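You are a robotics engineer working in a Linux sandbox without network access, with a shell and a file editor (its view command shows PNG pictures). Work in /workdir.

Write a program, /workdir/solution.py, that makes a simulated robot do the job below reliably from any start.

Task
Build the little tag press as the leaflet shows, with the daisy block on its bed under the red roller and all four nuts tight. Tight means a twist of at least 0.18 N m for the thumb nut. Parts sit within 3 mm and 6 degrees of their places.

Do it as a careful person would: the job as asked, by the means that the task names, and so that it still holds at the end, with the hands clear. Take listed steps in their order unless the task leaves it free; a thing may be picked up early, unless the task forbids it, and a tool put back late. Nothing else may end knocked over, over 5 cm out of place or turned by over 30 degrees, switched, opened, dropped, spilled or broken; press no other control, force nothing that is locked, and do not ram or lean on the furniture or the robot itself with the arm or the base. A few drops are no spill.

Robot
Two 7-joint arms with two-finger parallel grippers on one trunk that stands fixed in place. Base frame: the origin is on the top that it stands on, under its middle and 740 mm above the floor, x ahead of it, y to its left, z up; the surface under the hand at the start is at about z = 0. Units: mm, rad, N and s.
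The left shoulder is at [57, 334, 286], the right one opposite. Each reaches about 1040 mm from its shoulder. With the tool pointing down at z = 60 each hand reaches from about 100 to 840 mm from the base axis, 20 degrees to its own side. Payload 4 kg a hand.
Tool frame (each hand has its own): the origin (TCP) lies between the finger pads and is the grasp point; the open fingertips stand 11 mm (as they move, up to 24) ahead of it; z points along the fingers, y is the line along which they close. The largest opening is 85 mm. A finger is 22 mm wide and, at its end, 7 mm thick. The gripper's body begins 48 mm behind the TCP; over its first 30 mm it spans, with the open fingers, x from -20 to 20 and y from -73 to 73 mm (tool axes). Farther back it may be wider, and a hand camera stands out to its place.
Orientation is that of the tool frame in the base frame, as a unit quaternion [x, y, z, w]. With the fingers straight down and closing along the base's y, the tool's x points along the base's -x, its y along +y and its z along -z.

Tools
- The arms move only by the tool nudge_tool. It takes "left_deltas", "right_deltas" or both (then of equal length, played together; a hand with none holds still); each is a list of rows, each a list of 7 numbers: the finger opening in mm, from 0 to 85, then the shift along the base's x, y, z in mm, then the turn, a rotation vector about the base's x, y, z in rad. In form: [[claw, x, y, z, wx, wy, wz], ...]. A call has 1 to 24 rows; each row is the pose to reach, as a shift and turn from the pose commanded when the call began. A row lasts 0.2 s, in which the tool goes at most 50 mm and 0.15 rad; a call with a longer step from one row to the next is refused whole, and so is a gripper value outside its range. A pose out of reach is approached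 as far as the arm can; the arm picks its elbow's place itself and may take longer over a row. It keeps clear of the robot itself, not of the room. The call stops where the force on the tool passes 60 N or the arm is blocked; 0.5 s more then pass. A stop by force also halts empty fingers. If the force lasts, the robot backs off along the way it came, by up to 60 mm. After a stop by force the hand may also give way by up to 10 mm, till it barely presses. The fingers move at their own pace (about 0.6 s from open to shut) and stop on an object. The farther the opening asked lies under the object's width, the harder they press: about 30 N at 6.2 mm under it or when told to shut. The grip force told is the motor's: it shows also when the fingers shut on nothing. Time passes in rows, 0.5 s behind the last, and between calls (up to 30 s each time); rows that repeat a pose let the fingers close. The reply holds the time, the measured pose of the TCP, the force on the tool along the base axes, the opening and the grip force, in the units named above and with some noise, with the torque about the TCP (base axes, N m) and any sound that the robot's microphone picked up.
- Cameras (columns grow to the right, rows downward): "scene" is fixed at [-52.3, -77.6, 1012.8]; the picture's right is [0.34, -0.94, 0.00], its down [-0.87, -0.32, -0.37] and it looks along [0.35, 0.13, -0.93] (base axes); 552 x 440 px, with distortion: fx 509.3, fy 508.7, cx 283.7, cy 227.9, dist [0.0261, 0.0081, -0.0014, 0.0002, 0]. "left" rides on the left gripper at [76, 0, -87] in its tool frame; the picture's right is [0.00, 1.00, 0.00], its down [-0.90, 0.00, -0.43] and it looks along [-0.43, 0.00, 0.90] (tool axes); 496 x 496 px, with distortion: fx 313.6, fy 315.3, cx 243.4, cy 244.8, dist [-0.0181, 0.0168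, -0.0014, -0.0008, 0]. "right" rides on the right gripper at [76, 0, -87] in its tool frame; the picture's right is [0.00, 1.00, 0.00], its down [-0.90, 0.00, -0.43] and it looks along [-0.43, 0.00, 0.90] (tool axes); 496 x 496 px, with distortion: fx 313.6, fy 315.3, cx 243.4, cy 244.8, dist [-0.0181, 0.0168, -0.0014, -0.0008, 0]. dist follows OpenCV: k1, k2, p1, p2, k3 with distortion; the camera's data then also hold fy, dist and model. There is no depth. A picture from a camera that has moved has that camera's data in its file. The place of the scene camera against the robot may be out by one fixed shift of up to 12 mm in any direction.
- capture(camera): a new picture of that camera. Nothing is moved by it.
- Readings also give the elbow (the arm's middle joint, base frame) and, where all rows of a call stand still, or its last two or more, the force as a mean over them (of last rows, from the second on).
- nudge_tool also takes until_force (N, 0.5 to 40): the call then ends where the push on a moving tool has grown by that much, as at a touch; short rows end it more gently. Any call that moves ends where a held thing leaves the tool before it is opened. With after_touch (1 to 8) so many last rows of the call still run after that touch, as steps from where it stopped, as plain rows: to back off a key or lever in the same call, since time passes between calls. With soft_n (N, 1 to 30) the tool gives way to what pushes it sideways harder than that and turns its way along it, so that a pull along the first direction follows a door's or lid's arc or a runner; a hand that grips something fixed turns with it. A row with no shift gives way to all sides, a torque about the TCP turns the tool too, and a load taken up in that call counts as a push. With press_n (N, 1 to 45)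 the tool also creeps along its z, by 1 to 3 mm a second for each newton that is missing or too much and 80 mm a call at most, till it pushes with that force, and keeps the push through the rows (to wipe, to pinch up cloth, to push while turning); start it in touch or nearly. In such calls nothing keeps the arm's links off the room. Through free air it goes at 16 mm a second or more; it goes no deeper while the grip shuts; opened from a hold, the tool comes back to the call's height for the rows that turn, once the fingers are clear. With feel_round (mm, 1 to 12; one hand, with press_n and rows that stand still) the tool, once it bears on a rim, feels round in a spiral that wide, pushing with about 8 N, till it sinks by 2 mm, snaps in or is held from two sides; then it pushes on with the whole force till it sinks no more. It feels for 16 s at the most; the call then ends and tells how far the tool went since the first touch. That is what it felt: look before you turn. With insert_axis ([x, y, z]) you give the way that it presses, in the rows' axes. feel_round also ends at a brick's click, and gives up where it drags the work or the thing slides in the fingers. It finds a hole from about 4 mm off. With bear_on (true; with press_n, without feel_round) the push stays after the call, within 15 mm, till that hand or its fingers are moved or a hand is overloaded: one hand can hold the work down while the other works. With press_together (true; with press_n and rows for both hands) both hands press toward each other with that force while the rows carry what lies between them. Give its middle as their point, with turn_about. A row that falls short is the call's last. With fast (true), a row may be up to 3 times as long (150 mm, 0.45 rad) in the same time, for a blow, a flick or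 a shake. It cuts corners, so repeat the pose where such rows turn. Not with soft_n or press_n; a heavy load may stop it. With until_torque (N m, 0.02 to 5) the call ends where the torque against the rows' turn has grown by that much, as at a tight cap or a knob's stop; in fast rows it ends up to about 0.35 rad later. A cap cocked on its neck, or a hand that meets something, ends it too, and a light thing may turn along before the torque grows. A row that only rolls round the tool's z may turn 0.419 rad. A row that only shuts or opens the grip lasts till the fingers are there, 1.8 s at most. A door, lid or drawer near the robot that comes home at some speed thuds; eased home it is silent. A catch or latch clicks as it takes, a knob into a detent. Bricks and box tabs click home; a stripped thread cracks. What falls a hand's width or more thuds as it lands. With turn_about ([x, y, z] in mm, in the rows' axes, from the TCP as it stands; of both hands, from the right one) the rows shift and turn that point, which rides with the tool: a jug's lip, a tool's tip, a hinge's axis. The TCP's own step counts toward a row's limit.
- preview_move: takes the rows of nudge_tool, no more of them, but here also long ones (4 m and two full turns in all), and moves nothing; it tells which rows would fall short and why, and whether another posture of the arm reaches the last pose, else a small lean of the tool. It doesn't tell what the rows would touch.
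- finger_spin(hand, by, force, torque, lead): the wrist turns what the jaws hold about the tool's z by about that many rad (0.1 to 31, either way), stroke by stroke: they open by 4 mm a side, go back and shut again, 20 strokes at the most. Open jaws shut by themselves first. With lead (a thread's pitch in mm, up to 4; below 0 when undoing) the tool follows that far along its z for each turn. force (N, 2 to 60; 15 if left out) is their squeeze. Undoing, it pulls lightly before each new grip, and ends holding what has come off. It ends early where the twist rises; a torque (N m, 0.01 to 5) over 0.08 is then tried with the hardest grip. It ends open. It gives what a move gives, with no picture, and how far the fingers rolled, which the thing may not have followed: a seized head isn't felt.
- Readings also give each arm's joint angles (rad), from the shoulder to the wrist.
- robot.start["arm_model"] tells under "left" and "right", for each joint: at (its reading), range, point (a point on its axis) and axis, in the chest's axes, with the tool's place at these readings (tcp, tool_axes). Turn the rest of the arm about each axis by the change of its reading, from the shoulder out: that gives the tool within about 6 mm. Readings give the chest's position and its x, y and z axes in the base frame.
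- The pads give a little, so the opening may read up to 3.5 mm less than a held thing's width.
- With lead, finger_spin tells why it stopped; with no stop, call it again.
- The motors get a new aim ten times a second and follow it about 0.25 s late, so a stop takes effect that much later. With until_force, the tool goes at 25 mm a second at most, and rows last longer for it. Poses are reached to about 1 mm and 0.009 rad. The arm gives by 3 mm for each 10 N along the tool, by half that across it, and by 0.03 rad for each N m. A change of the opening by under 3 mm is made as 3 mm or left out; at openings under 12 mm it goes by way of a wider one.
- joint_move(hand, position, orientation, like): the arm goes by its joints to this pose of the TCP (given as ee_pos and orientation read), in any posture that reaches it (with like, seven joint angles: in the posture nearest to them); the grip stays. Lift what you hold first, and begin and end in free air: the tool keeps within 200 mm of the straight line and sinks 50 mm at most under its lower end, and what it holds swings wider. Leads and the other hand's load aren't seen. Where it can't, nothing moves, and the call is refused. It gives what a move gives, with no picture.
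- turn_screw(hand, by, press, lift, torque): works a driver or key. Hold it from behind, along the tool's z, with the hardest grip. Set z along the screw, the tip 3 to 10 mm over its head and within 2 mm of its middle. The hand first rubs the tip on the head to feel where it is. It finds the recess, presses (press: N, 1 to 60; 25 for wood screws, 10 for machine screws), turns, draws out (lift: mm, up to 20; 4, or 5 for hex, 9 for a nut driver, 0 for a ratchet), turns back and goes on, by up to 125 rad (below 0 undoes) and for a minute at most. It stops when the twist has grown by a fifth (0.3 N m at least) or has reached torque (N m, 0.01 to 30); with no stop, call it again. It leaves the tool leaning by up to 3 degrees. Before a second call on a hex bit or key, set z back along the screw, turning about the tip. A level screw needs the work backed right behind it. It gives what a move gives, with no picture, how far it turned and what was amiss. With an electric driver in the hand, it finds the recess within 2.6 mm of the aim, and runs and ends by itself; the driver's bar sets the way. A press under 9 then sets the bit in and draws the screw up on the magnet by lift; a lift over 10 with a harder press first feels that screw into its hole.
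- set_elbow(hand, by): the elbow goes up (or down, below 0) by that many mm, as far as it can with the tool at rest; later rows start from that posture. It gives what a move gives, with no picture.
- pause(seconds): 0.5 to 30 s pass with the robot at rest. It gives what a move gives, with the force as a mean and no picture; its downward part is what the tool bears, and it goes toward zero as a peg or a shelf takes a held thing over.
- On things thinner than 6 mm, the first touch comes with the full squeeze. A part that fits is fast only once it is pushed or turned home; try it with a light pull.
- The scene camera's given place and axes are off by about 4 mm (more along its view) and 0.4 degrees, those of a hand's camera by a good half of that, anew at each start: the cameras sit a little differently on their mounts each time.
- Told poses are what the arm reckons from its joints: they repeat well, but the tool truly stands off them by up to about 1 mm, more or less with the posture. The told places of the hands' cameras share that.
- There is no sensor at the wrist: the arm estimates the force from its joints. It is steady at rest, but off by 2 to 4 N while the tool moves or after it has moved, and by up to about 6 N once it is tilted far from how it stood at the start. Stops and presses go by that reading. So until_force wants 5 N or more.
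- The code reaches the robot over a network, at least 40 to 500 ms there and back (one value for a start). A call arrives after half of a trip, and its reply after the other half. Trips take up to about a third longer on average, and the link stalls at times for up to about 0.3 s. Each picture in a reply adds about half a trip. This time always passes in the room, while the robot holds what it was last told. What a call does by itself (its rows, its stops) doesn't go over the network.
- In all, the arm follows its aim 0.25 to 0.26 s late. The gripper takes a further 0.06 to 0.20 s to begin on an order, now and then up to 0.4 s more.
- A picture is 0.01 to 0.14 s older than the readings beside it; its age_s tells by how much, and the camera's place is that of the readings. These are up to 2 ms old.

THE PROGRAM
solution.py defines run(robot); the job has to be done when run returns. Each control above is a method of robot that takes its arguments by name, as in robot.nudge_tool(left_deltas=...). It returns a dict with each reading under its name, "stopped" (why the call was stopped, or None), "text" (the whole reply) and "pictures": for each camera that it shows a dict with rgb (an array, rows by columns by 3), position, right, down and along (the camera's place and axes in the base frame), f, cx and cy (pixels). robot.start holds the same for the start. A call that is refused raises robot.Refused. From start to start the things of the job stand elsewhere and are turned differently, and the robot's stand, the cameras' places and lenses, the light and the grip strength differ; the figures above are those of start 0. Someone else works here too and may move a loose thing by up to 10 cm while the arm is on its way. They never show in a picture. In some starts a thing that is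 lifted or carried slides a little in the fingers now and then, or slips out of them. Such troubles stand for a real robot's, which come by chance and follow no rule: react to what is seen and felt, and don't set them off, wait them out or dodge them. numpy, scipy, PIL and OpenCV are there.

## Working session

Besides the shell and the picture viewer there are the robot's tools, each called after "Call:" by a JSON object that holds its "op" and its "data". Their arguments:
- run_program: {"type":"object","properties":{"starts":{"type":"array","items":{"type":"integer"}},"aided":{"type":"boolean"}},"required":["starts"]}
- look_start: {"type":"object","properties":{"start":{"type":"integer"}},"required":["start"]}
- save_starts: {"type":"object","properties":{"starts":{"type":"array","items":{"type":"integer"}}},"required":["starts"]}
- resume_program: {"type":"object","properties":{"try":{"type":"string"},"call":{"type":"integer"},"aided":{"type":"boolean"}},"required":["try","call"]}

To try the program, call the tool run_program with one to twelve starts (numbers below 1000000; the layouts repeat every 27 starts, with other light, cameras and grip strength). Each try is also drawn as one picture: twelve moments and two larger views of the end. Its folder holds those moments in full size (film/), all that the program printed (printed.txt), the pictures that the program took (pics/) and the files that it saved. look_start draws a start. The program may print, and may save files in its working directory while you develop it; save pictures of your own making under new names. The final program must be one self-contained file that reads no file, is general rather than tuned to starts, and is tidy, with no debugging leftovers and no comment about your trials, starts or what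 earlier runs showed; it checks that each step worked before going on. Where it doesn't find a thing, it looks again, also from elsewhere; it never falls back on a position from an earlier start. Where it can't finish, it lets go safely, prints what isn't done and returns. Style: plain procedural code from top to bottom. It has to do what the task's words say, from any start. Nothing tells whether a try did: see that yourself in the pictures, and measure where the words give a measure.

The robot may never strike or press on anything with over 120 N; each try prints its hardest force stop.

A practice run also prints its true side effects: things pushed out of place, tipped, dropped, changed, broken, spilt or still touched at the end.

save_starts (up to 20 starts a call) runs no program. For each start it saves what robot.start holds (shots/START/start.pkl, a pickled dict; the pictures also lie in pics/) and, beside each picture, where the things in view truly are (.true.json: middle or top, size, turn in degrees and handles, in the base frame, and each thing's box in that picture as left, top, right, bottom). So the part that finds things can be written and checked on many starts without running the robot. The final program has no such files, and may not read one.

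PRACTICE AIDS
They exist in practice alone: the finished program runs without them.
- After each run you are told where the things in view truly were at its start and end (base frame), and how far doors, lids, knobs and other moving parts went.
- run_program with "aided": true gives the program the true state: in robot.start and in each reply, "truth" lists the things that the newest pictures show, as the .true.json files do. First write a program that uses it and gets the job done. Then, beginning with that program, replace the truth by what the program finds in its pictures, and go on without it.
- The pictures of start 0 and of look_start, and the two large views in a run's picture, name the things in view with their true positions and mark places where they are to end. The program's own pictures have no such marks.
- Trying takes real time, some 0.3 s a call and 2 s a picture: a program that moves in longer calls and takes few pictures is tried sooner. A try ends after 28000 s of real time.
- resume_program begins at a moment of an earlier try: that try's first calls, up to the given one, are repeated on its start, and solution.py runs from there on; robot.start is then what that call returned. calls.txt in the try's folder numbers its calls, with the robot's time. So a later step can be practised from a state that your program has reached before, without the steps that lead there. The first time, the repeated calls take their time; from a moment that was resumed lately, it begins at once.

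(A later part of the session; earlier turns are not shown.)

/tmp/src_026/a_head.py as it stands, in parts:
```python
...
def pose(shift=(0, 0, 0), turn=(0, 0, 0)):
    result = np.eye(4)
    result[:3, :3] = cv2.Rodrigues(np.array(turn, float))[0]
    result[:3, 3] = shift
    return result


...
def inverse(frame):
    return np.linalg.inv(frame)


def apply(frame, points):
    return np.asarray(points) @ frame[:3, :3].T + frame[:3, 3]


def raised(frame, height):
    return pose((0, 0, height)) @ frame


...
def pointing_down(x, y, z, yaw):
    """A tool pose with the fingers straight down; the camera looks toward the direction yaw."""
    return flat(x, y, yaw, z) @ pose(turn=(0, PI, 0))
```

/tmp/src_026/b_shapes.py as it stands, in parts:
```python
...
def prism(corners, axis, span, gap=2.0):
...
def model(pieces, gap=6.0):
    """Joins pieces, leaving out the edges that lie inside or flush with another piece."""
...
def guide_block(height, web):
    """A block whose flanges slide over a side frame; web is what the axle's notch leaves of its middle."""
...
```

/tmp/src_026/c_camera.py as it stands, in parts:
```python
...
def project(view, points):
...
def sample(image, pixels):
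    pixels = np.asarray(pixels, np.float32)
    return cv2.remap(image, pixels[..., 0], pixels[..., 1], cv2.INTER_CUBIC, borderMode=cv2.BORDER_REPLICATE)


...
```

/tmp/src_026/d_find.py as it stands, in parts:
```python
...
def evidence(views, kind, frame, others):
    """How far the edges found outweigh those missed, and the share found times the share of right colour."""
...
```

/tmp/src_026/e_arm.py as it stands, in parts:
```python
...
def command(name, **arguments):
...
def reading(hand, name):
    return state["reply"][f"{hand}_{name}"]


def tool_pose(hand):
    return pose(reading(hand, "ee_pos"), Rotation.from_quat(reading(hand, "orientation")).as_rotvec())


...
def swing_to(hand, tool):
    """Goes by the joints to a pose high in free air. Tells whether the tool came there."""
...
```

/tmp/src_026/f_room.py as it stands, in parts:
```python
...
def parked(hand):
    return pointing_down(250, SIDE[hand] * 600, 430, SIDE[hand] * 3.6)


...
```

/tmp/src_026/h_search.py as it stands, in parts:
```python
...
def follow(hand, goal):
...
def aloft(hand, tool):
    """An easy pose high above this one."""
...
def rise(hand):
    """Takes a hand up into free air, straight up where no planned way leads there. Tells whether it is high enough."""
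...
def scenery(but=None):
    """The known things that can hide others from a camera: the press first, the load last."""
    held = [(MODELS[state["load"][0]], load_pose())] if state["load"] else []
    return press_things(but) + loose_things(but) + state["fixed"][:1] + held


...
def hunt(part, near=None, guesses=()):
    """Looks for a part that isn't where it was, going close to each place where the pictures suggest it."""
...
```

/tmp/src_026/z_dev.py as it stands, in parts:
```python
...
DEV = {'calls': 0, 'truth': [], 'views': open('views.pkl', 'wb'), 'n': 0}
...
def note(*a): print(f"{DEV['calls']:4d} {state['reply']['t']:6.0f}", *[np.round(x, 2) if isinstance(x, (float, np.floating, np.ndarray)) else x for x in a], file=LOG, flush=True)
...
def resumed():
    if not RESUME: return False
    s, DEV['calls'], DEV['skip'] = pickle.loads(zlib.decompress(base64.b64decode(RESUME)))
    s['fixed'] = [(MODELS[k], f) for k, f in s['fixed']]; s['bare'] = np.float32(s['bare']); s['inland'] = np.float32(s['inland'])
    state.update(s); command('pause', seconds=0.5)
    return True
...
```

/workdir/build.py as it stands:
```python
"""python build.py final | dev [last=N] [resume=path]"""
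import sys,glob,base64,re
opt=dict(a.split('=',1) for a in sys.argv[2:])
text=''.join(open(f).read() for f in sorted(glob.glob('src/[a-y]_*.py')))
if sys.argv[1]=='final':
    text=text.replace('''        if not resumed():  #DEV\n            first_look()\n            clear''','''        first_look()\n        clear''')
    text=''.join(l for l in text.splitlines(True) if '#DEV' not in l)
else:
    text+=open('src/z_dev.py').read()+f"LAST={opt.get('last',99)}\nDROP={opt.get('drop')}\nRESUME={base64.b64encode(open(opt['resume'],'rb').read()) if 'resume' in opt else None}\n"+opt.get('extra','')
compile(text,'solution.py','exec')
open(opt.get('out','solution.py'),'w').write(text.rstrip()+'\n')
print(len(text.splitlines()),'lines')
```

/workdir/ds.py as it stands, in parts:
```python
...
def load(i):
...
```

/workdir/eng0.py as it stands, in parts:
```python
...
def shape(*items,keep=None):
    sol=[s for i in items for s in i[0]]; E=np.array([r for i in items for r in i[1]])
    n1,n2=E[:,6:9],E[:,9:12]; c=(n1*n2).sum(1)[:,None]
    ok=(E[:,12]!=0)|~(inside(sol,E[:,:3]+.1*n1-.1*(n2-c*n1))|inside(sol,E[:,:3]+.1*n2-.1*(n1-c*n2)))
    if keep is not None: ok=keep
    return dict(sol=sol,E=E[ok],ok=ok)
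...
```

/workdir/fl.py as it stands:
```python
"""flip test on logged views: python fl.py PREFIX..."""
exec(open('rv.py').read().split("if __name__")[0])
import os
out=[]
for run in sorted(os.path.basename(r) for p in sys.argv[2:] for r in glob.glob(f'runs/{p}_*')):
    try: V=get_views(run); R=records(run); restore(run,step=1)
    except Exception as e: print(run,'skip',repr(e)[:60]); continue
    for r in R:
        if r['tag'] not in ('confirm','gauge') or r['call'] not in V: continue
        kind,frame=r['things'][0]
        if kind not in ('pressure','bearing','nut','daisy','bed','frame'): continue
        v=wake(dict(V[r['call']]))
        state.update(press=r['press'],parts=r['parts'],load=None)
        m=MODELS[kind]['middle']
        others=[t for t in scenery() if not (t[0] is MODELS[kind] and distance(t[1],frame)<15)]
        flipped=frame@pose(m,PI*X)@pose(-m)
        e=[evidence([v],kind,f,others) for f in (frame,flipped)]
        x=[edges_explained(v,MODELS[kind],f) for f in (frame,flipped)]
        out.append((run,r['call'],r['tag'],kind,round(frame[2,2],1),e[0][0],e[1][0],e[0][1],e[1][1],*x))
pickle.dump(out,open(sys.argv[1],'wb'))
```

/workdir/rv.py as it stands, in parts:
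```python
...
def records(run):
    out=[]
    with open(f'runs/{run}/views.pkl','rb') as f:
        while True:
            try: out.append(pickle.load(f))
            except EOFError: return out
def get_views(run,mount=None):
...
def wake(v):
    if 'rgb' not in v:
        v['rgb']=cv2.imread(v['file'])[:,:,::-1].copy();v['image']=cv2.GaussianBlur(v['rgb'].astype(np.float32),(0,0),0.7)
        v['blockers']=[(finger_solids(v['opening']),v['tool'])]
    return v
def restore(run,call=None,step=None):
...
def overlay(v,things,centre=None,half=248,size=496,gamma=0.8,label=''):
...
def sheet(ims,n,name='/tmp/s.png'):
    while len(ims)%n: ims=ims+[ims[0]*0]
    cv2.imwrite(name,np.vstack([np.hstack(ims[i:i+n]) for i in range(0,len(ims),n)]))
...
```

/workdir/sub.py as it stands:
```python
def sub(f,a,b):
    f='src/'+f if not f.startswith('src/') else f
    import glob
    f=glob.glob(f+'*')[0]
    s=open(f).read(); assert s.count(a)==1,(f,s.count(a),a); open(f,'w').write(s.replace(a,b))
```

```bash
cd /workdir; cat > /tmp/fl2.py <<'EOF'
import pickle,numpy as np
D=pickle.load(open('/tmp/fl_a.pkl','rb'))+pickle.load(open('/tmp/fl_b.pkl','rb'))
for kind in ('pressure','bearing','nut','daisy','bed','frame'):
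  for tag in ('confirm','gauge'):
    S=[d for d in D if d[3]==kind and d[2]==tag]
    g=np.array([d[6]-d[5] for d in S]); x=np.array([d[10]-d[9] for d in S])
    print(kind,tag,len(S),'gain pct',np.percentile(g,[0,5,50,90,95,99,100]).round(0),'expl',np.percentile(x,[0,50,90,99,100]).round(0))
    for d in sorted(S,key=lambda d:d[5]-d[6])[:7 if kind=='pressure' else 3]:
        if d[6]-d[5]>-3: print('    ',d[0],d[1],'up',d[4],'ev %.0f -> %.0f  cert %.2f -> %.2f  expl %d -> %d'%d[5:])
print([d for d in D if d[0]=='026_start85' and 370<d[1]<420 and d[3]=='pressure'].__repr__().replace('np.float64','')[:1500])
EOF
python /tmp/fl2.py
```

```text
pressure confirm 169 gain pct [-36. -32.  -9.  -8.  -8.   1.  18.] expl [-17.   0.   0.   5.  12.]
     026_start85 387 up -0.0 ev 49 -> 66  cert 0.85 -> 0.90  expl 40 -> 52
     026_start85 410 up 1.0 ev 56 -> 64  cert 0.97 -> 0.93  expl 40 -> 48
     026_start85 372 up 0.0 ev 11 -> 8  cert 0.58 -> 0.56  expl 36 -> 40
pressure gauge 162 gain pct [-35. -32. -11.  -9.  -9.   2.   5.] expl [-26.   0.   1.   7.  18.]
     026_start85 413 up 1.0 ev 22 -> 27  cert 0.75 -> 0.75  expl 32 -> 50
     026_start96 583 up -1.0 ev 8 -> 12  cert 0.60 -> 0.68  expl 34 -> 22
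     026_start85 390 up 0.0 ev 12 -> 14  cert 0.68 -> 0.67  expl 23 -> 29
     026_start85 375 up 0.0 ev 9 -> 8  cert 0.53 -> 0.50  expl 36 -> 44
bearing confirm 159 gain pct [-43. -30.  -6.   2.   7.  13.  14.] expl [-23.  -7.  -2.   0.   0.]
     022_start0 558 up 1.0 ev -106 -> -92  cert 0.00 -> 0.00  expl 0 -> 0
     026_start86 303 up 1.0 ev -104 -> -90  cert 0.00 -> 0.00  expl 1 -> 1
     022_start0 711 up -0.0 ev 66 -> 78  cert 0.84 -> 0.94  expl 74 -> 74
bearing gauge 150 gain pct [-41. -28.  10.  18.  20.  23.  27.] expl [-27.  -7.   0.   0.   0.]
     022_start20 212 up 1.0 ev 38 -> 64  cert 0.72 -> 0.93  expl 58 -> 51
     025_start74 274 up 1.0 ev 20 -> 44  cert 0.62 -> 0.79  expl 61 -> 55
     022_start20 251 up 1.0 ev 46 -> 68  cert 0.78 -> 0.96  expl 62 -> 54
nut confirm 271 gain pct [-74. -70. -64. -52. -42. -15.   2.] expl [-35. -21. -16.  -1.   8.]
     026_start86 988 up -1.0 ev -49 -> -48  cert 0.02 -> 0.01  expl 4 -> 2
nut gauge 257 gain pct [-69. -64. -54. -43. -36. -22.   7.] expl [-52. -23. -14.  -7.  -2.]
     026_start91 643 up -1.0 ev -22 -> -15  cert 0.27 -> 0.28  expl 18 -> 9
daisy confirm 71 gain pct [-104.  -66.  -20.  -16.  -14.  -12.  -10.] expl [-97. -81. -56. -13.  -8.]
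daisy gauge 70 gain pct [-106.  -91.  -64.  -43.  -29.  -13.  -13.] expl [-112.  -88.  -52.  -10.    1.]
bed confirm 70 gain pct [-191. -122.  -97.  -78.  -71.  -66.  -66.] expl [-224. -166. -129.  -63.  -57.]
bed gauge 66 gain pct [-221. -161.  -79.  -36.  -30.  -24.  -21.] expl [-259.  -65.  -44.  -37.  -33.]
frame confirm 156 gain pct [-197. -173. -146.  -89.  -84.  -42.  -28.] expl [-84. -61. -40. -22. -10.]
frame gauge 155 gain pct [-194. -180. -144.  -66.  -51.  -28.  -23.] expl [-110.  -84.  -58.  -20.  -17.]
[('026_start85', 372, 'confirm', 'pressure', (0.0), 11.0, 8.5, (0.5803394495412844), (0.55637703819522), 36, 40), ('026_start85', 375, 'gauge', 'pressure', (0.0), 9.0, 8.0, (0.5308984660336011), (0.4972011251758088), 36, 44), ('026_start85', 387, 'confirm', 'pressure', (-0.0), 49.0, 66.5, (0.8494318181818182), (0.9029350104821804), 40, 52), ('026_start85', 390, 'gauge', 'pressure', (0.0), 12.5, 13.5, 0.6833333333333333, 0.6708860759493671, 23, 29), ('026_start85', 410, 'confirm', 'pressure', (1.0), 56.5, 63.5, 0.9669421487603306, 0.9319727891156463, 40, 48), ('026_start85', 413, 'gauge', 'pressure', (1.0), 22.0, 27.0, 0.75, 0.7454545454545455, 32, 50)]
```

```bash
cd /workdir; export OMP_NUM_THREADS=1 OPENBLAS_NUM_THREADS=1; cat > /tmp/bv.py <<'EOF'
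exec(open('rv.py').read().split("if __name__")[0])
ims=[]
for run,c in (('022_start20',212),('025_start74',274),('022_start0',711),('026_start96',583)):
    V=get_views(run); R=[r for r in records(run) if r['tag'] in('gauge','confirm') and r['call']==c]
    th=R[0]['things']; cen=apply(th[0][1],MODELS[th[0][0]]['middle']*(1,1,1.5))
    ims+= [overlay(V[c],[],cen,70,370),overlay(V[c],th,cen,70,370)]
sheet(ims,4)
EOF
python /tmp/bv.py
```

```text
(no output)
```

View /tmp/s.png

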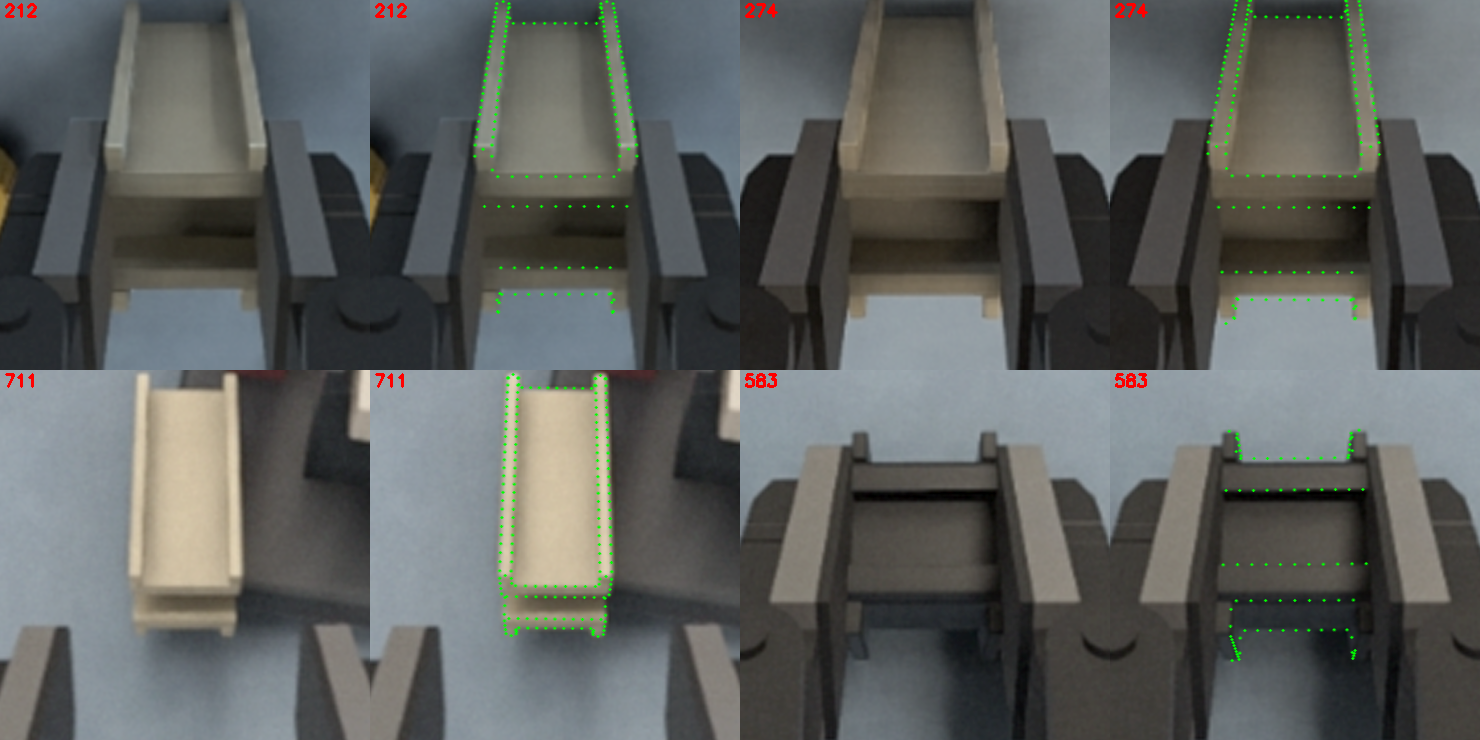

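```bash
cd /workdir; export OMP_NUM_THREADS=1 OPENBLAS_NUM_THREADS=1; cat > /tmp/bm.py <<'EOF'
exec(open('rv.py').read().split("if __name__")[0])
import os
S=[]
for run in sorted(os.path.basename(r) for p in ('025','026','022','020') for r in glob.glob(f'runs/{p}_*')):
    try: V=get_views(run); R=records(run); restore(run,step=1)
    except Exception: continue
    for r in R:
        if r['tag'] in('confirm','gauge') and r['call'] in V and r['things'][0][0] in('bearing','pressure'):
            S.append((run,r['tag'],r['things'][0][0],r['things'][0][1],V[r['call']]))
pickle.dump(S,open('/tmp/blocks.pkl','wb'))
for kind,top in (('bearing',50.5),('pressure',0)):
    xs=np.arange(-12,12.1,0.5); prof=[]
    for run,tag,k,f,v in S:
        if k!=kind or tag!='confirm' or (f[2,2]<0.99 if kind=='bearing' else f[2,2]>-0.99): continue
        v=wake(dict(v)); sgn=np.sign(apply(inverse(f),v['camera'][:3,3])[0])
        if abs(apply(inverse(f),v['camera'][:3,3])[1])>25: continue
        pts=np.array([[(sgn*x,y,top) for y in np.linspace(-7,7,8)] for x in np.arange(-12.25,12.3,0.5)])
        p=sample(v['image'],project(v,apply(f,pts))).mean((1,2)); prof.append(np.abs(np.diff(p))/p.mean())
    print(kind,len(prof))
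    if prof: print(' '.join(f'{x:.1f}:{100*g:.0f}' for x,g in zip(xs,np.median(prof,0))))
EOF
python /tmp/bm.py
```

```text
bearing 124
-12.0:1 -11.5:3 -11.0:9 -10.5:13 -10.0:9 -9.5:3 -9.0:0 -8.5:0 -8.0:1 -7.5:2 -7.0:4 -6.5:5 -6.0:7 -5.5:11 -5.0:15 -4.5:11 -4.0:4 -3.5:2 -3.0:7 -2.5:9 -2.0:6 -1.5:3 -1.0:2 -0.5:2 0.0:2 0.5:2 1.0:1 1.5:1 2.0:1 2.5:1 3.0:1 3.5:1 4.0:1 4.5:1 5.0:1 5.5:4 6.0:8 6.5:7 7.0:3 7.5:1 8.0:0 8.5:0 9.0:1 9.5:4 10.0:12 10.5:15 11.0:8 11.5:2 12.0:1
pressure 2
-12.0:1 -11.5:2 -11.0:3 -10.5:10 -10.0:16 -9.5:21 -9.0:17 -8.5:8 -8.0:7 -7.5:5 -7.0:4 -6.5:8 -6.0:19 -5.5:24 -5.0:21 -4.5:17 -4.0:12 -3.5:9 -3.0:11 -2.5:14 -2.0:11 -1.5:4 -1.0:2 -0.5:2 0.0:2 0.5:2 1.0:2 1.5:3 2.0:2 2.5:4 3.0:4 3.5:4 4.0:6 4.5:8 5.0:7 5.5:8 6.0:10 6.5:7 7.0:5 7.5:3 8.0:1 8.5:5 9.0:8 9.5:10 10.0:9 10.5:10 11.0:7 11.5:3 12.0:4
```

```bash
cd /workdir; export OMP_NUM_THREADS=1 OPENBLAS_NUM_THREADS=1; cat > /tmp/bm2.py <<'EOF'
exec(open('rv.py').read().split("if __name__")[0])
S=pickle.load(open('/tmp/blocks.pkl','rb'))
def block(height,web,mouth,drop):
    pieces=[box((-5.5,5.5),(-11,11),web)] if drop else [box((-mouth,mouth),(-11,11),web)]
    for a in BOTH:
        if drop: pieces.append(prism([(a*5.5,0),(a*10.5,0),(a*10.5,height),(a*mouth,height),(a*5.5,height-drop)],1,(-11,11)))
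        else: pieces.append(box((a*mouth,a*10.5),(-11,11),(0,height)))
        pieces+=[box((a*10.5,a*15),(b*8.7,b*11),(0,height)) for b in BOTH]
    return model(pieces)
def fc(v,kind,f):
    _,share,n=fit([v],[(MODELS[kind],f)],(1,1,1,0.004,0.004,0.01),None,(),(2.5,2,1.5)); return share*n,n
for name,mouth,drop in (('5.5',5.5,0),('5.8',5.8,0),('6.1',6.1,0),('6.4',6.4,0),('ch6.4',6.4,1),('ch6.8',6.8,1.3)):
    MODELS['bearing']=block(50.5,(0,44.5),mouth,drop); m=MODELS['bearing']['middle']
    for tag in('confirm','gauge'):
        rows=[]
        for run,t,k,f,v in S:
            if k!='bearing' or t!=tag: continue
            v=wake(dict(v)); a=fc(v,k,f); b=fc(v,k,f@pose(m,PI*X)@pose(-m))
            if a[0]>0.4*a[1]: rows.append((*a,*b))
        r=np.array(rows); df,dn=r[:,2]-r[:,0],r[:,3]-r[:,1]
        print(name,tag,len(r),'share %.3f'%np.mean(r[:,0]/r[:,1]),'dn',np.median(dn),'df',np.median(df),*[f'w{w}:{np.percentile(df-w*dn,[5,50,90,97,100]).round(0)}' for w in(0.5,0.3,0.2)])
EOF
python /tmp/bm2.py
```

```text
5.5 confirm 151 share 0.916 dn -28.0 df -20.0 w0.5:[-30.  -6.   1.   4.  12.] w0.3:[-34. -12.  -4.  -0.   9.] w0.2:[-35. -14.  -7.  -0.   7.]
5.5 gauge 150 share 0.782 dn -20.0 df 0.0 w0.5:[-28.  10.  18.  21.  27.] w0.3:[-30.   6.  14.  17.  23.] w0.2:[-32.   4.  12.  15.  21.]
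5.8 confirm 151 share 0.898 dn -28.0 df -16.0 w0.5:[-28.  -3.   5.   7.  12.] w0.3:[-29.  -9.  -1.   3.   6.] w0.2:[-29. -11.  -3.   1.   5.]
5.8 gauge 150 share 0.790 dn -20.0 df -3.0 w0.5:[-24.   7.  13.  17.  20.] w0.3:[-23.   3.   9.  13.  16.] w0.2:[-24.   1.   7.  11.  14.]
6.1 confirm 151 share 0.902 dn -28.0 df -18.0 w0.5:[-22.  -4.   1.   4.   7.] w0.3:[-22. -10.  -5.   1.   4.] w0.2:[-24. -12.  -7.  -1.   5.]
6.1 gauge 150 share 0.817 dn -20.0 df -10.0 w0.5:[-22.   0.   6.   9.  17.] w0.3:[-20.  -4.   1.   5.  13.] w0.2:[-20.  -6.  -1.   3.  11.]
6.4 confirm 151 share 0.907 dn -28.0 df -19.0 w0.5:[-18.  -5.  -1.   2.   6.] w0.3:[-20. -11.  -7.  -1.   3.] w0.2:[-23. -13.  -8.  -3.   2.]
6.4 gauge 150 share 0.873 dn -20.0 df -20.0 w0.5:[-23. -10.  -6.   0.  10.] w0.3:[-25. -14. -10.  -4.   7.] w0.2:[-25. -16. -12.  -6.   5.]
ch6.4 confirm 151 share 0.911 dn -54.0 df -43.0 w0.5:[-30. -16.  -7.  -2.  12.] w0.3:[-40. -27. -18.  -5.   6.] w0.2:[-44. -32. -23.  -4.   7.]
ch6.4 gauge 150 share 0.876 dn -40.0 df -37.0 w0.5:[-33. -18.  -8.  -1.  14.] w0.3:[-38. -26. -15.  -6.  10.] w0.2:[-40. -30. -18.  -7.   7.]
ch6.8 confirm 151 share 0.901 dn -52.0 df -38.0 w0.5:[-28. -14.  -5.  -1.   4.] w0.3:[-36. -23. -14.  -7.  -0.] w0.2:[-39. -28. -20.  -8.   2.]
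ch6.8 gauge 150 share 0.874 dn -40.0 df -36.0 w0.5:[-31. -17.  -5.   1.   7.] w0.3:[-38. -25. -13.  -6.   2.] w0.2:[-40. -29. -16.  -8.  -1.]
```

```bash
cd /workdir; export OMP_NUM_THREADS=1 OPENBLAS_NUM_THREADS=1; cat > /tmp/pm.py <<'EOF'
exec(open('rv.py').read().split("if __name__")[0])
S=pickle.load(open('/tmp/blocks.pkl','rb'))
def block(height,web,mouth,drop):
    pieces=[box((-5.5,5.5),(-11,11),web)]
    for a in BOTH:
        if drop: pieces.append(prism([(a*5.5,height),(a*10.5,height),(a*10.5,0),(a*mouth,0),(a*5.5,drop)],1,(-11,11)))
        else: pieces.append(box((a*mouth,a*10.5),(-11,11),(0,height)))
        pieces+=[box((a*10.5,a*15),(b*8.7,b*11),(0,height)) for b in BOTH]
    return model(pieces)
for name,mouth,drop in (('5.5',5.5,0),('ch6.2',6.2,.8),('ch6.6',6.6,1.2)):
    MODELS['pressure']=block(18.7,(4,18.7),mouth,drop); m=MODELS['pressure']['middle']; o=[]; g=[]
    for run,t,k,f,v in S:
        if k!='pressure': continue
        v=wake(dict(v)); a=evidence([v],k,f,()); b=evidence([v],k,f@pose(m,PI*X)@pose(-m),())
        if f[2,2]<0.99 or (run=='026_start85' and v['call']in(410,413)): o.append(f"{run[2]}_{run[9:]}:{v['call']}{t[0]}{f[2,2]:.0f}={b[0]-a[0]:.0f}")
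        else: g.append(b[0]-a[0])
    print(name,np.percentile(g,[5,50,90,99,100]),*o)
EOF
python /tmp/pm.py
cat > /tmp/p89.py <<'EOF'
exec(open('rv.py').read().split("if __name__")[0])
V=get_views('026_start89'); print(V[491]['tool'].round(4).tolist())
EOF
python /tmp/p89.py; ls runs/026_start89/state1_*; sed -n 40,48p runs/026_start89/calls.txt
```

```text
5.5 [-24. -10.  -9.  -8.  -7.] 0_18:492c0=-8 0_18:495g0=-11 0_19:347c-0=-35 0_19:350g0=-30 0_19:365c-0=-34 0_19:368g-0=-32 2_22:434c-1=-33 2_22:437g-1=-31 2_22:465c-0=-34 2_22:468g-0=-32 2_3:431c-0=-32 2_3:434g0=-31 2_3:449c-0=-31 2_3:452g0=-28 2_3:500c0=-23 2_3:503g-0=-20 2_3:517c-0=-31 2_3:520g-0=-29 6_85:372c0=-4 6_85:375g0=-2 6_85:387c-0=18 6_85:390g0=1 6_85:410c1=7 6_85:413g1=5 6_89:468c-1=-29 6_89:471g-1=-14 6_89:486c-0=-31 6_89:489g-0=-33 6_89:537c-0=-30 6_89:540g-0=-32 6_89:588c-0=-29 6_89:591g-0=-32 6_89:639c-0=-28 6_89:642g-0=-31 6_89:690c-0=-36 6_89:693g-0=-33 6_89:741c-0=-35 6_89:744g-0=-33 6_89:792c0=-29 6_89:795g-0=-35 6_89:843c-0=-30 6_89:846g-0=-32 6_89:894c-0=-28 6_89:897g-0=-34 6_89:945c0=-33 6_89:948g-0=-35 6_89:1015c-1=-12 6_89:1018g-1=-12 6_89:1036c0=-9 6_89:1039g-0=-11 6_96:563c-1=-27 6_96:566g-1=-9 6_96:580c-1=-3 6_96:583g-1=3 6_96:599c0=-8 6_96:602g-0=-11 6_99:333c-0=-31 6_99:336g0=-27 6_99:380c0=-34 6_99:383g-0=-31
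ch6.2 [-35.75 -20.   -18.   -14.85 -13.  ] 0_18:492c0=-17 0_18:495g0=-21 0_19:347c-0=-45 0_19:350g0=-40 0_19:365c-0=-44 0_19:368g-0=-44 2_22:434c-1=-41 2_22:437g-1=-21 2_22:465c-0=-44 2_22:468g-0=-44 2_3:431c-0=-41 2_3:434g0=-46 2_3:449c-0=-41 2_3:452g0=-39 2_3:500c0=-7 2_3:503g-0=-6 2_3:517c-0=-41 2_3:520g-0=-40 6_85:372c0=-12 6_85:375g0=3 6_85:387c-0=17 6_85:390g0=-1 6_85:410c1=-2 6_85:413g1=-26 6_89:468c-1=-39 6_89:471g-1=-4 6_89:486c-0=-44 6_89:489g-0=-43 6_89:537c-0=-36 6_89:540g-0=-43 6_89:588c-0=-37 6_89:591g-0=-42 6_89:639c-0=-39 6_89:642g-0=-40 6_89:690c-0=-46 6_89:693g-0=-40 6_89:741c-0=-47 6_89:744g-0=-43 6_89:792c0=-46 6_89:795g-0=-48 6_89:843c-0=-40 6_89:846g-0=-43 6_89:894c-0=-35 6_89:897g-0=-41 6_89:945c0=-45 6_89:948g-0=-46 6_89:1015c-1=-12 6_89:1018g-1=-6 6_89:1036c0=-20 6_89:1039g-0=-21 6_96:563c-1=-35 6_96:566g-1=4 6_96:580c-1=5 6_96:583g-1=18 6_96:599c0=-16 6_96:602g-0=-22 6_99:333c-0=-41 6_99:336g0=-39 6_99:380c0=-44 6_99:383g-0=-38
ch6.6 [-33.   -20.5  -18.5  -15.35 -11.  ] 0_18:492c0=-18 0_18:495g0=-22 0_19:347c-0=-42 0_19:350g0=-36 0_19:365c-0=-41 0_19:368g-0=-38 2_22:434c-1=-18 2_22:437g-1=-13 2_22:465c-0=-41 2_22:468g-0=-41 2_3:431c-0=-39 2_3:434g0=-42 2_3:449c-0=-40 2_3:452g0=-35 2_3:500c0=-3 2_3:503g-0=2 2_3:517c-0=-38 2_3:520g-0=-38 6_85:372c0=-10 6_85:375g0=-4 6_85:387c-0=3 6_85:390g0=-4 6_85:410c1=-3 6_85:413g1=-28 6_89:468c-1=-20 6_89:471g-1=-2 6_89:486c-0=-40 6_89:489g-0=-38 6_89:537c-0=-38 6_89:540g-0=-39 6_89:588c-0=-36 6_89:591g-0=-41 6_89:639c-0=-38 6_89:642g-0=-40 6_89:690c-0=-44 6_89:693g-0=-39 6_89:741c-0=-44 6_89:744g-0=-40 6_89:792c0=-42 6_89:795g-0=-43 6_89:843c-0=-38 6_89:846g-0=-38 6_89:894c-0=-37 6_89:897g-0=-41 6_89:945c0=-44 6_89:948g-0=-42 6_89:1015c-1=-0 6_89:1018g-1=-8 6_89:1036c0=-20 6_89:1039g-0=-21 6_96:563c-1=-17 6_96:566g-1=8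 6_96:580c-1=10 6_96:583g-1=22 6_96:599c0=-18 6_96:602g-0=-22 6_99:333c-0=-39 6_99:336g0=-34 6_99:380c0=-41 6_99:383g-0=-38
[[0.4905, 0.5112, 0.7058, 355.9], [0.2924, -0.8595, 0.4193, 311.5], [0.8209, 0.0007, -0.571, 53.2], [0.0, 0.0, 0.0, 1.0]]
runs/026_start89/state1_46.bin
40 178.9 s capture
41 193.4 s joint_move
42 193.8 s capture
43 208.8 s joint_move
44 209.1 s capture
45 214.5 s joint_move
46 214.9 s capture
47 223.3 s nudge_tool
48 224.5 s nudge_tool
```

```bash
cd /workdir; export OMP_NUM_THREADS=1 OPENBLAS_NUM_THREADS=1; cat > /tmp/e1.py <<'EOF'
from sub import sub
sub('b_','''def guide_block(height, web):
    """A block whose flanges slide over a side frame; web is what the axle's notch leaves of its middle."""
    pieces = [box((-5.5, 5.5), (-11, 11), web)]
    for a in BOTH:
        pieces.append(box((a * 5.5, a * 10.5), (-11, 11), (0, height)))
''','''def guide_block(height, web, inner_face):
    """A block whose flanges slide over a side frame; web is what the axle's notch leaves between its cheeks."""
    pieces = [box((-5.5, 5.5), (-11, 11), web)]
    for a in BOTH:
        pieces.append(prism(np.multiply([*inner_face, (10.5, height), (10.5, 0)], (a, 1)), 1, (-11, 11)))
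''')
sub('b_','guide_block(50.5, (0, 44.5))','guide_block(50.5, (0, 44.5), [(5.5, 0), (5.5, 49.3), (6.6, 50.5)])')
sub('b_','guide_block(18.7, (4, 18.7))','guide_block(18.7, (4, 18.7), [(5.5, 0), (5.5, 18.7)])')
sub('h_','''{"kind": kind, "pose": frame, "seat": None, "failed": []}''','''{"kind": kind, "pose": frame, "seat": None, "failed": [], "doubt": -20}''')
sub('h_','''def confirm(view, part):''','''def turned_over(kind, frame):
    return frame @ pose(MODELS[kind]["middle"], PI * X) @ pose(-MODELS[kind]["middle"])


def right_way_up(view, part, frame):
    """A part's measured pose, or that pose turned over once the pictures so far speak for its notch being opposite."""
    kind, frames = part["kind"], (frame, turned_over(part["kind"], frame))
    if kind in ("bearing", "pressure"):
        kept, turned = (evidence([view], kind, each, scenery(part))[0] for each in frames)
        part["doubt"] += turned - kept
        note("way up", kind, turned - kept, part["doubt"], "TURNED" * int(part["doubt"] > 0))  #DEV
    frame, part["doubt"] = frames[int(part["doubt"] > 0)], -abs(part["doubt"])
    return frame


def confirm(view, part):''')
sub('h_','''        return False
    part["pose"] = frame
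    return True''','''        return False
    part["pose"] = right_way_up(view, part, frame)
    return True''')
sub('h_','''    guesses = [frame @ pose(middle, flip * X) @ pose(-middle)
               for frame in [*guesses, *(frame for _, frame in resting[:3])] for flip in (0, PI)]
''','''    guesses = [*guesses, *(frame for _, frame in resting[:3])]
    guesses += [turned_over(kind, frame) for frame in guesses]
''')
sub('h_','''    part["pose"] = None
    for centre''','''    part.update(pose=None, doubt=0)
    for centre''')
sub('h_','''                    part["failed"] = []
                    return''','''                    return''')
sub('i_','''    failed = [*part["failed"], (hand, goal)]
    hunt(part, place[:3, 3], [place])
    part["failed"] = failed
    return False''','''    part["failed"].append((hand, goal))
    hunt(part, place[:3, 3], [place])
    return False''')
sub('i_','''    part["pose"], part["failed"] = place, []
''','''    part["pose"] = place
''')
sub('i_','''            note("put away")  #DEV
''','''            note("put away")  #DEV
            part["failed"].append((hand, plan["from"] @ plan["grip"]))
''')
sub('i_','''    state["claw"][hand] = 0
    if travel''','''    state["claw"][hand], part["failed"] = 0, []
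    if travel''')
sub('i_','''    return frame if share > 0.5 else None''','''    return right_way_up(view, part, frame) if share > 0.5 else None''')
sub('g_','''        if turn[2] @ rest[2, :3] > np.cos(min(0.14, 3 / shape["radius"])) and abs(middle[2] - height) < 3:''','''        if turn[2] @ rest[2, :3] > np.cos(min(0.14, 3 / shape["radius"])) and -6 < middle[2] - height < 3:''')
EOF
PYTHONPATH=. python /tmp/e1.py
cat > /tmp/extra_p.txt <<'EOF'
def _run(robot):
    state.update(robot=robot, start=robot.start, reply=robot.start, hand="left", load=None, parts=[], fixed=[], claw={hand: 85.0 for hand in HANDS}, mount={hand: MOUNT for hand in HANDS})
    resumed(); state['hand']=h='right'
    t0=np.array([[0.4905, 0.5112, 0.7058, 355.9], [0.2924, -0.8595, 0.4193, 311.5], [0.8209, 0.0007, -0.571, 410], [0.0, 0.0, 0.0, 1.0]])
    goal=pointing_down(270,260,60,0.5)
    def back(z,like):
        t=t0.copy(); t[2,3]=z
        for via in (None,parked(h),aloft(h,t)):
            if via is not None: swing_to(h,via)
            try:
                command("joint_move",hand=h,position=t[:3,3].tolist(),like=like,orientation=Rotation.from_matrix(t[:3,:3]).as_quat().tolist()); break
            except robot.Refused as e: pass
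        return reading(h,"joint angles")
    for z in (410,300):
        for name,target in [('here',aloft(h,t0)),('here+100',raised(aloft(h,t0),100)),('here-100',raised(aloft(h,t0),-100)),('goal',aloft(h,goal)),('parked',parked(h)),('front',pointing_down(450,-200,410,0)),('same',None)]:
            j=back(z,[1.4,0.52,0.04,1.3,-2.2,-0.88,1.8])
            ok=swing_to(h,tool_pose(h) if target is None else target)
            print(z,name,np.round(j[4:],1),ok,np.round(reading(h,"joint angles")[4:],1))
EOF
python build.py dev resume=runs/026_start89/state1_46.bin "extra=$(cat /tmp/extra_p.txt)"
```

```text
2366 lines
```

Call:
{"op": "resume_program", "data": {"try": "runs/026_start89", "call": 46}}

```text
start 89: the program ran to its end; ended at 460 s after 29 calls; force stops 0; side effects: none; picture: runs/029_start89/film.png
truly, at the start (base frame, mm): tag press base middle [295.0, 84.0, 69.0], turned -4.0 degrees; side frame middle [399.0, 304.0, 50.0], turned -140.0 degrees; bearing block middle [124.0, 222.0, 25.0], turned -172.0 degrees; pressure block middle [348.0, 226.0, 9.0], turned -110.0 degrees; bridge bar middle [173.0, 329.0, 5.0], turned -168.0 degrees; side frame middle [393.0, -44.0, 50.0], turned -31.0 degrees; bearing block middle [213.0, -151.0, 25.0], turned 70.0 degrees; pressure block middle [331.0, -252.0, 9.0], turned 4.0 degrees; bridge bar middle [212.0, -80.0, 5.0], turned 24.0 degrees; steel roller middle [289.0, 419.0, 21.0], turned -68.0 degrees; rubber roller middle [263.0, 482.0, 22.0], turned -68.0 degrees; press bed middle [423.0, -261.0, 7.0], turned -75.0 degrees; daisy relief block middle [196.0, -327.0, 9.0], turned -14.0 degrees; thumb nut middle [302.0, -140.0, 8.0], turned -160.0 degrees; thumb nut middle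 [297.0, -38.0, 8.0], turned 120.0 degrees; thumb nut middle [570.0, -143.0, 8.0], turned 89.0 degrees
truly, at the end (base frame, mm): tag press base middle [295.0, 84.0, 69.0], turned -4.0 degrees; side frame middle [399.0, 304.0, 50.0], turned -140.0 degrees; bearing block middle [124.0, 222.0, 25.0], turned -172.0 degrees; pressure block middle [348.0, 226.0, 9.0], turned -110.0 degrees; bridge bar middle [173.0, 329.0, 5.0], turned -168.0 degrees; bearing block middle [213.0, -151.0, 25.0], turned 70.0 degrees; bridge bar middle [212.0, -80.0, 5.0], turned 24.0 degrees; steel roller middle [289.0, 419.0, 21.0], turned -68.0 degrees; rubber roller middle [263.0, 482.0, 22.0], turned -68.0 degrees; press bed middle [423.0, -261.0, 7.0], turned -75.0 degrees; daisy relief block middle [196.0, -327.0, 9.0], turned -14.0 degrees; thumb nut middle [302.0, -140.0, 8.0], turned -160.0 degrees; thumb nut middle [297.0, -38.0, 8.0], turned 120.0 degrees; thumb nut middle [148.0, -248.0, 8.0], turned -40.0 degrees; roller rest middle [276.0, 450.0, 4.0], turned -68.0 degrees; leaflet middle [569.0, 106.0, 133.0], turned -88.0 degrees
410 here [-2.2 -0.9  1.8] True [ 0.   1.9 -0.6]
410 here+100 [-2.2 -0.9  1.8] False [-2.2 -0.9  1.8]
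410 here-100 [-2.2 -0.9  1.8] True [ 0.2  1.6 -0.8]
410 goal [-2.1 -0.9  1.8] True [-0.   1.9  2.4]
410 parked [-2.1 -0.9  1.8] True [0.2 1.7 0.3]
410 front [-2.1 -0.9  1.8] True [0.2 1.7 2.6]
410 same [-2.1 -0.9  1.8] True [ 1.2  1.  -1.4]
300 here [-2.1 -0.6  1.5] True [-0.   1.9 -0.6]
300 here+100 [-2.1 -0.6  1.5] False [-2.1 -0.6  1.5]
300 here-100 [-2.1 -0.6  1.5] True [ 0.3  1.6 -0.8]
300 goal [-2.1 -0.6  1.5] True [-0.   1.9  2.4]
300 parked [-2.1 -0.6  1.5] True [0.2 1.7 0.3]
300 front [-2.1 -0.6  1.5] True [0.2 1.7 2.6]
300 same [-2.1 -0.6  1.5] True [ 1.4  1.  -1.8]
```

```bash
cd /workdir; export OMP_NUM_THREADS=1 OPENBLAS_NUM_THREADS=1; cat > /tmp/e2.py <<'EOF'
from sub import sub
sub('h_','''    return rise(hand) and swing_to(hand, aloft(hand, goal)) and follow(hand, goal)''','''    if not rise(hand):
        return False
    return any(swing_to(hand, aloft(hand, below)) for below in (goal, tool_pose(hand))) and follow(hand, goal)''')
EOF
PYTHONPATH=. python /tmp/e2.py
sed -i "s/if r\['tag'\] not in ('confirm','gauge')/if r['tag'] not in ('confirm','seat')/; s/if kind not in ('pressure','bearing','nut','daisy','bed','frame')/if kind not in ('pressure','bearing')/" fl.py
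(python fl.py /tmp/fl_a.pkl 026 022 > /tmp/fl_a.txt 2>&1 &) ; python fl.py /tmp/fl_b.pkl 025 020; sleep 15
sed -i "s/('pressure','bearing','nut','daisy','bed','frame')/('pressure','bearing')/; s/('confirm','gauge')/('confirm','seat')/; s/\[:7 if kind=='pressure' else 3\]/[:8]/; \$d" /tmp/fl2.py; python /tmp/fl2.py
```

```text
pressure confirm 169 gain pct [-36. -32.  -9.  -8.  -8.   1.  18.] expl [-17.   0.   0.   5.  12.]
     026_start85 387 up -0.0 ev 49 -> 66  cert 0.83 -> 0.88  expl 40 -> 52
     026_start85 410 up 1.0 ev 56 -> 64  cert 0.97 -> 0.93  expl 40 -> 48
     026_start85 372 up 0.0 ev 11 -> 8  cert 0.59 -> 0.56  expl 36 -> 40
pressure seat 77 gain pct [-16. -15.  -9.  -7.  -5.  -3.   2.] expl [-3.  0.  2.  4.  6.]
     026_start85 433 up 1.0 ev 30 -> 32  cert 0.79 -> 0.73  expl 34 -> 40
bearing confirm 159 gain pct [-47. -28. -15.  -5.   5.  23.  26.] expl [-23. -11.  -8.   2.   5.]
     022_start0 558 up 1.0 ev -118 -> -92  cert 0.00 -> 0.00  expl 0 -> 0
     026_start86 303 up 1.0 ev -116 -> -90  cert 0.00 -> 0.00  expl 1 -> 1
     022_start9 265 up 1.0 ev -70 -> -50  cert 0.12 -> 0.13  expl 16 -> 12
     022_start1 305 up 1.0 ev -35 -> -16  cert 0.32 -> 0.38  expl 38 -> 30
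     022_start18 190 up 1.0 ev -55 -> -37  cert 0.07 -> 0.09  expl 21 -> 18
     026_start86 321 up 1.0 ev -108 -> -92  cert 0.01 -> 0.01  expl 6 -> 5
     020_start16 95 up 1.0 ev -40 -> -26  cert 0.27 -> 0.29  expl 33 -> 26
     022_start1 347 up 1.0 ev -64 -> -51  cert 0.04 -> 0.03  expl 6 -> 5
bearing seat 79 gain pct [-13. -12.  -5.  -3.  -3.  -1.  -1.] expl [-11.  -8.  -5.  -4.  -4.]
     026_start89 371 up 1.0 ev 26 -> 24  cert 0.52 -> 0.68  expl 36 -> 30
     022_start16 277 up 1.0 ev 44 -> 43  cert 0.70 -> 0.86  expl 49 -> 41
     025_start69 266 up 1.0 ev 47 -> 45  cert 0.79 -> 0.86  expl 40 -> 34
     022_start22 325 up 1.0 ev 46 -> 44  cert 0.75 -> 0.84  expl 49 -> 40
```

```bash
cd /workdir; export OMP_NUM_THREADS=1 OPENBLAS_NUM_THREADS=1; python - <<'EOF'
import pickle
D=pickle.load(open('/tmp/fl_a.pkl','rb'))+pickle.load(open('/tmp/fl_b.pkl','rb'))
for d in D:
    if d[3]=='bearing' and d[2]=='confirm' and d[7]>0.5 and d[6]-d[5]>-4: print(d[0],d[1],d[4],d[5],d[6],round(d[7],2))
EOF
python build.py final out=/tmp/final.py; awk 'length>120{print FILENAME":"FNR": "length": "$0}' src/[a-y]_*.py | grep -v '#DEV' | cut -c1-190; python -m pyflakes /tmp/final.py 2>&1 | head
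```

```text
022_start20 300 1.0 85.5 82.5 0.86
022_start20 326 0.0 71.5 71.5 0.85
022_start20 347 0.0 79.0 80.5 0.89
026_start102 377 1.0 53.0 53.0 0.76
026_start102 439 0.0 73.0 77.5 0.86
026_start89 351 1.0 77.5 78.5 0.75
2216 lines
src/d_find.py:130: 125:     return shown.mean() > 0.7 and (shown & ~hidden(points, view["camera"][:3, 3], [*view["blockers"], *others])).mean() > 0.7
src/d_find.py:176: 121:     turns, middles = Rotation.random(3000, random).as_matrix(), middle + random.normal(0, shape["radius"] / 6, (3000, 3))
src/d_find.py:193: 123:     return [pose(middles[k], Rotation.from_matrix(turns[k]).as_rotvec()) @ pose(turn=(flip, 0, 0)) @ pose(-shape["middle"])
src/d_find.py:204: 129:     return volume, corner, sorted(corner + VOXEL * peaks, key=lambda peak: -density[tuple((peak - corner).astype(int) // VOXEL)])
src/d_find.py:212: 129:         motion, share, samples = fit([view], [(MODELS[kind], frame)], (1, 1, 1, 0.004, 0.004, 0.01), None, others, (2.5, 2, 1.5))
src/e_arm.py:90: 121:     return [[float(claw), *(goal[:3, 3] - start[:3, 3]).tolist(), *turn_between(start, goal).tolist()] for goal in poses]
src/e_arm.py:95: 123:     spans = [max(distance(a, b) / step, np.linalg.norm(turn_between(a, b)) / turn, 1e-6) for a, b in zip(poses, poses[1:])]
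src/f_room.py:91: 127:     corners = slopes[..., [0, 2]] @ middles[:, [0, 2]].T - np.abs(slopes[..., 1:2]) * middles[:, 1] - np.abs(slopes) @ halves.T
src/f_room.py:135: 122:     parts = np.linspace(0, 1, 3 + int(max(length / 25, abs(turn) / 0.18, (tilts[0].inv() * tilts[1]).magnitude() / 0.08)))
src/f_room.py:151: 124:     first, last = (np.ravel_multi_index((step, np.abs(WAY_HEIGHTS - end[2, 3]).argmin(), np.abs(WAY_SIDES).argmin()), shape)
src/g_grips.py:134: 121:     """All grips on a kind of part: tool poses in its frame, widths, costs, and letting-go heights (-1: no seat grip)."""
src/g_grips.py:260: 128:     rooms = [{hand: obstacles(hand, [*known_things(part), *more]) for hand in HANDS} for more in (in_the_way, finished_press())]
src/g_grips.py:298: 122:     shifts = [shift for length in (35, 70) for shift in length * lifted(circle(16), 2, 0) if on_table(middle + 2 * shift)]
src/h_search.py:159: 121:     found = best_sightings([{**view, "any colour": True} for view in views], kind, rests, known_things(), before_leaflet)
src/h_search.py:241: 124:             if shape is not MODELS["easels"] and np.linalg.norm(apply(frame, shape["cloud"]) - point, axis=1).min() < reach]
src/i_work.py:133: 125:         clear = (places[k] for k in np.argsort(costs) if np.isfinite(costs[k]) and grip_gap(hand, tools[k], width, room) > 3)
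src/i_work.py:406: 121:         rollers = [part["pose"][:3, 3] for part in loose_parts() if part["kind"] in ON_REST and part["pose"] is not None]
src/i_work.py:459: 135:         choices = [(cost + 5 * (hand != state["hand"]) + np.linalg.norm(turn_between(tool_pose(hand), state["press"] @ turned @ grip)),
python3.13: No module named pyflakes
```

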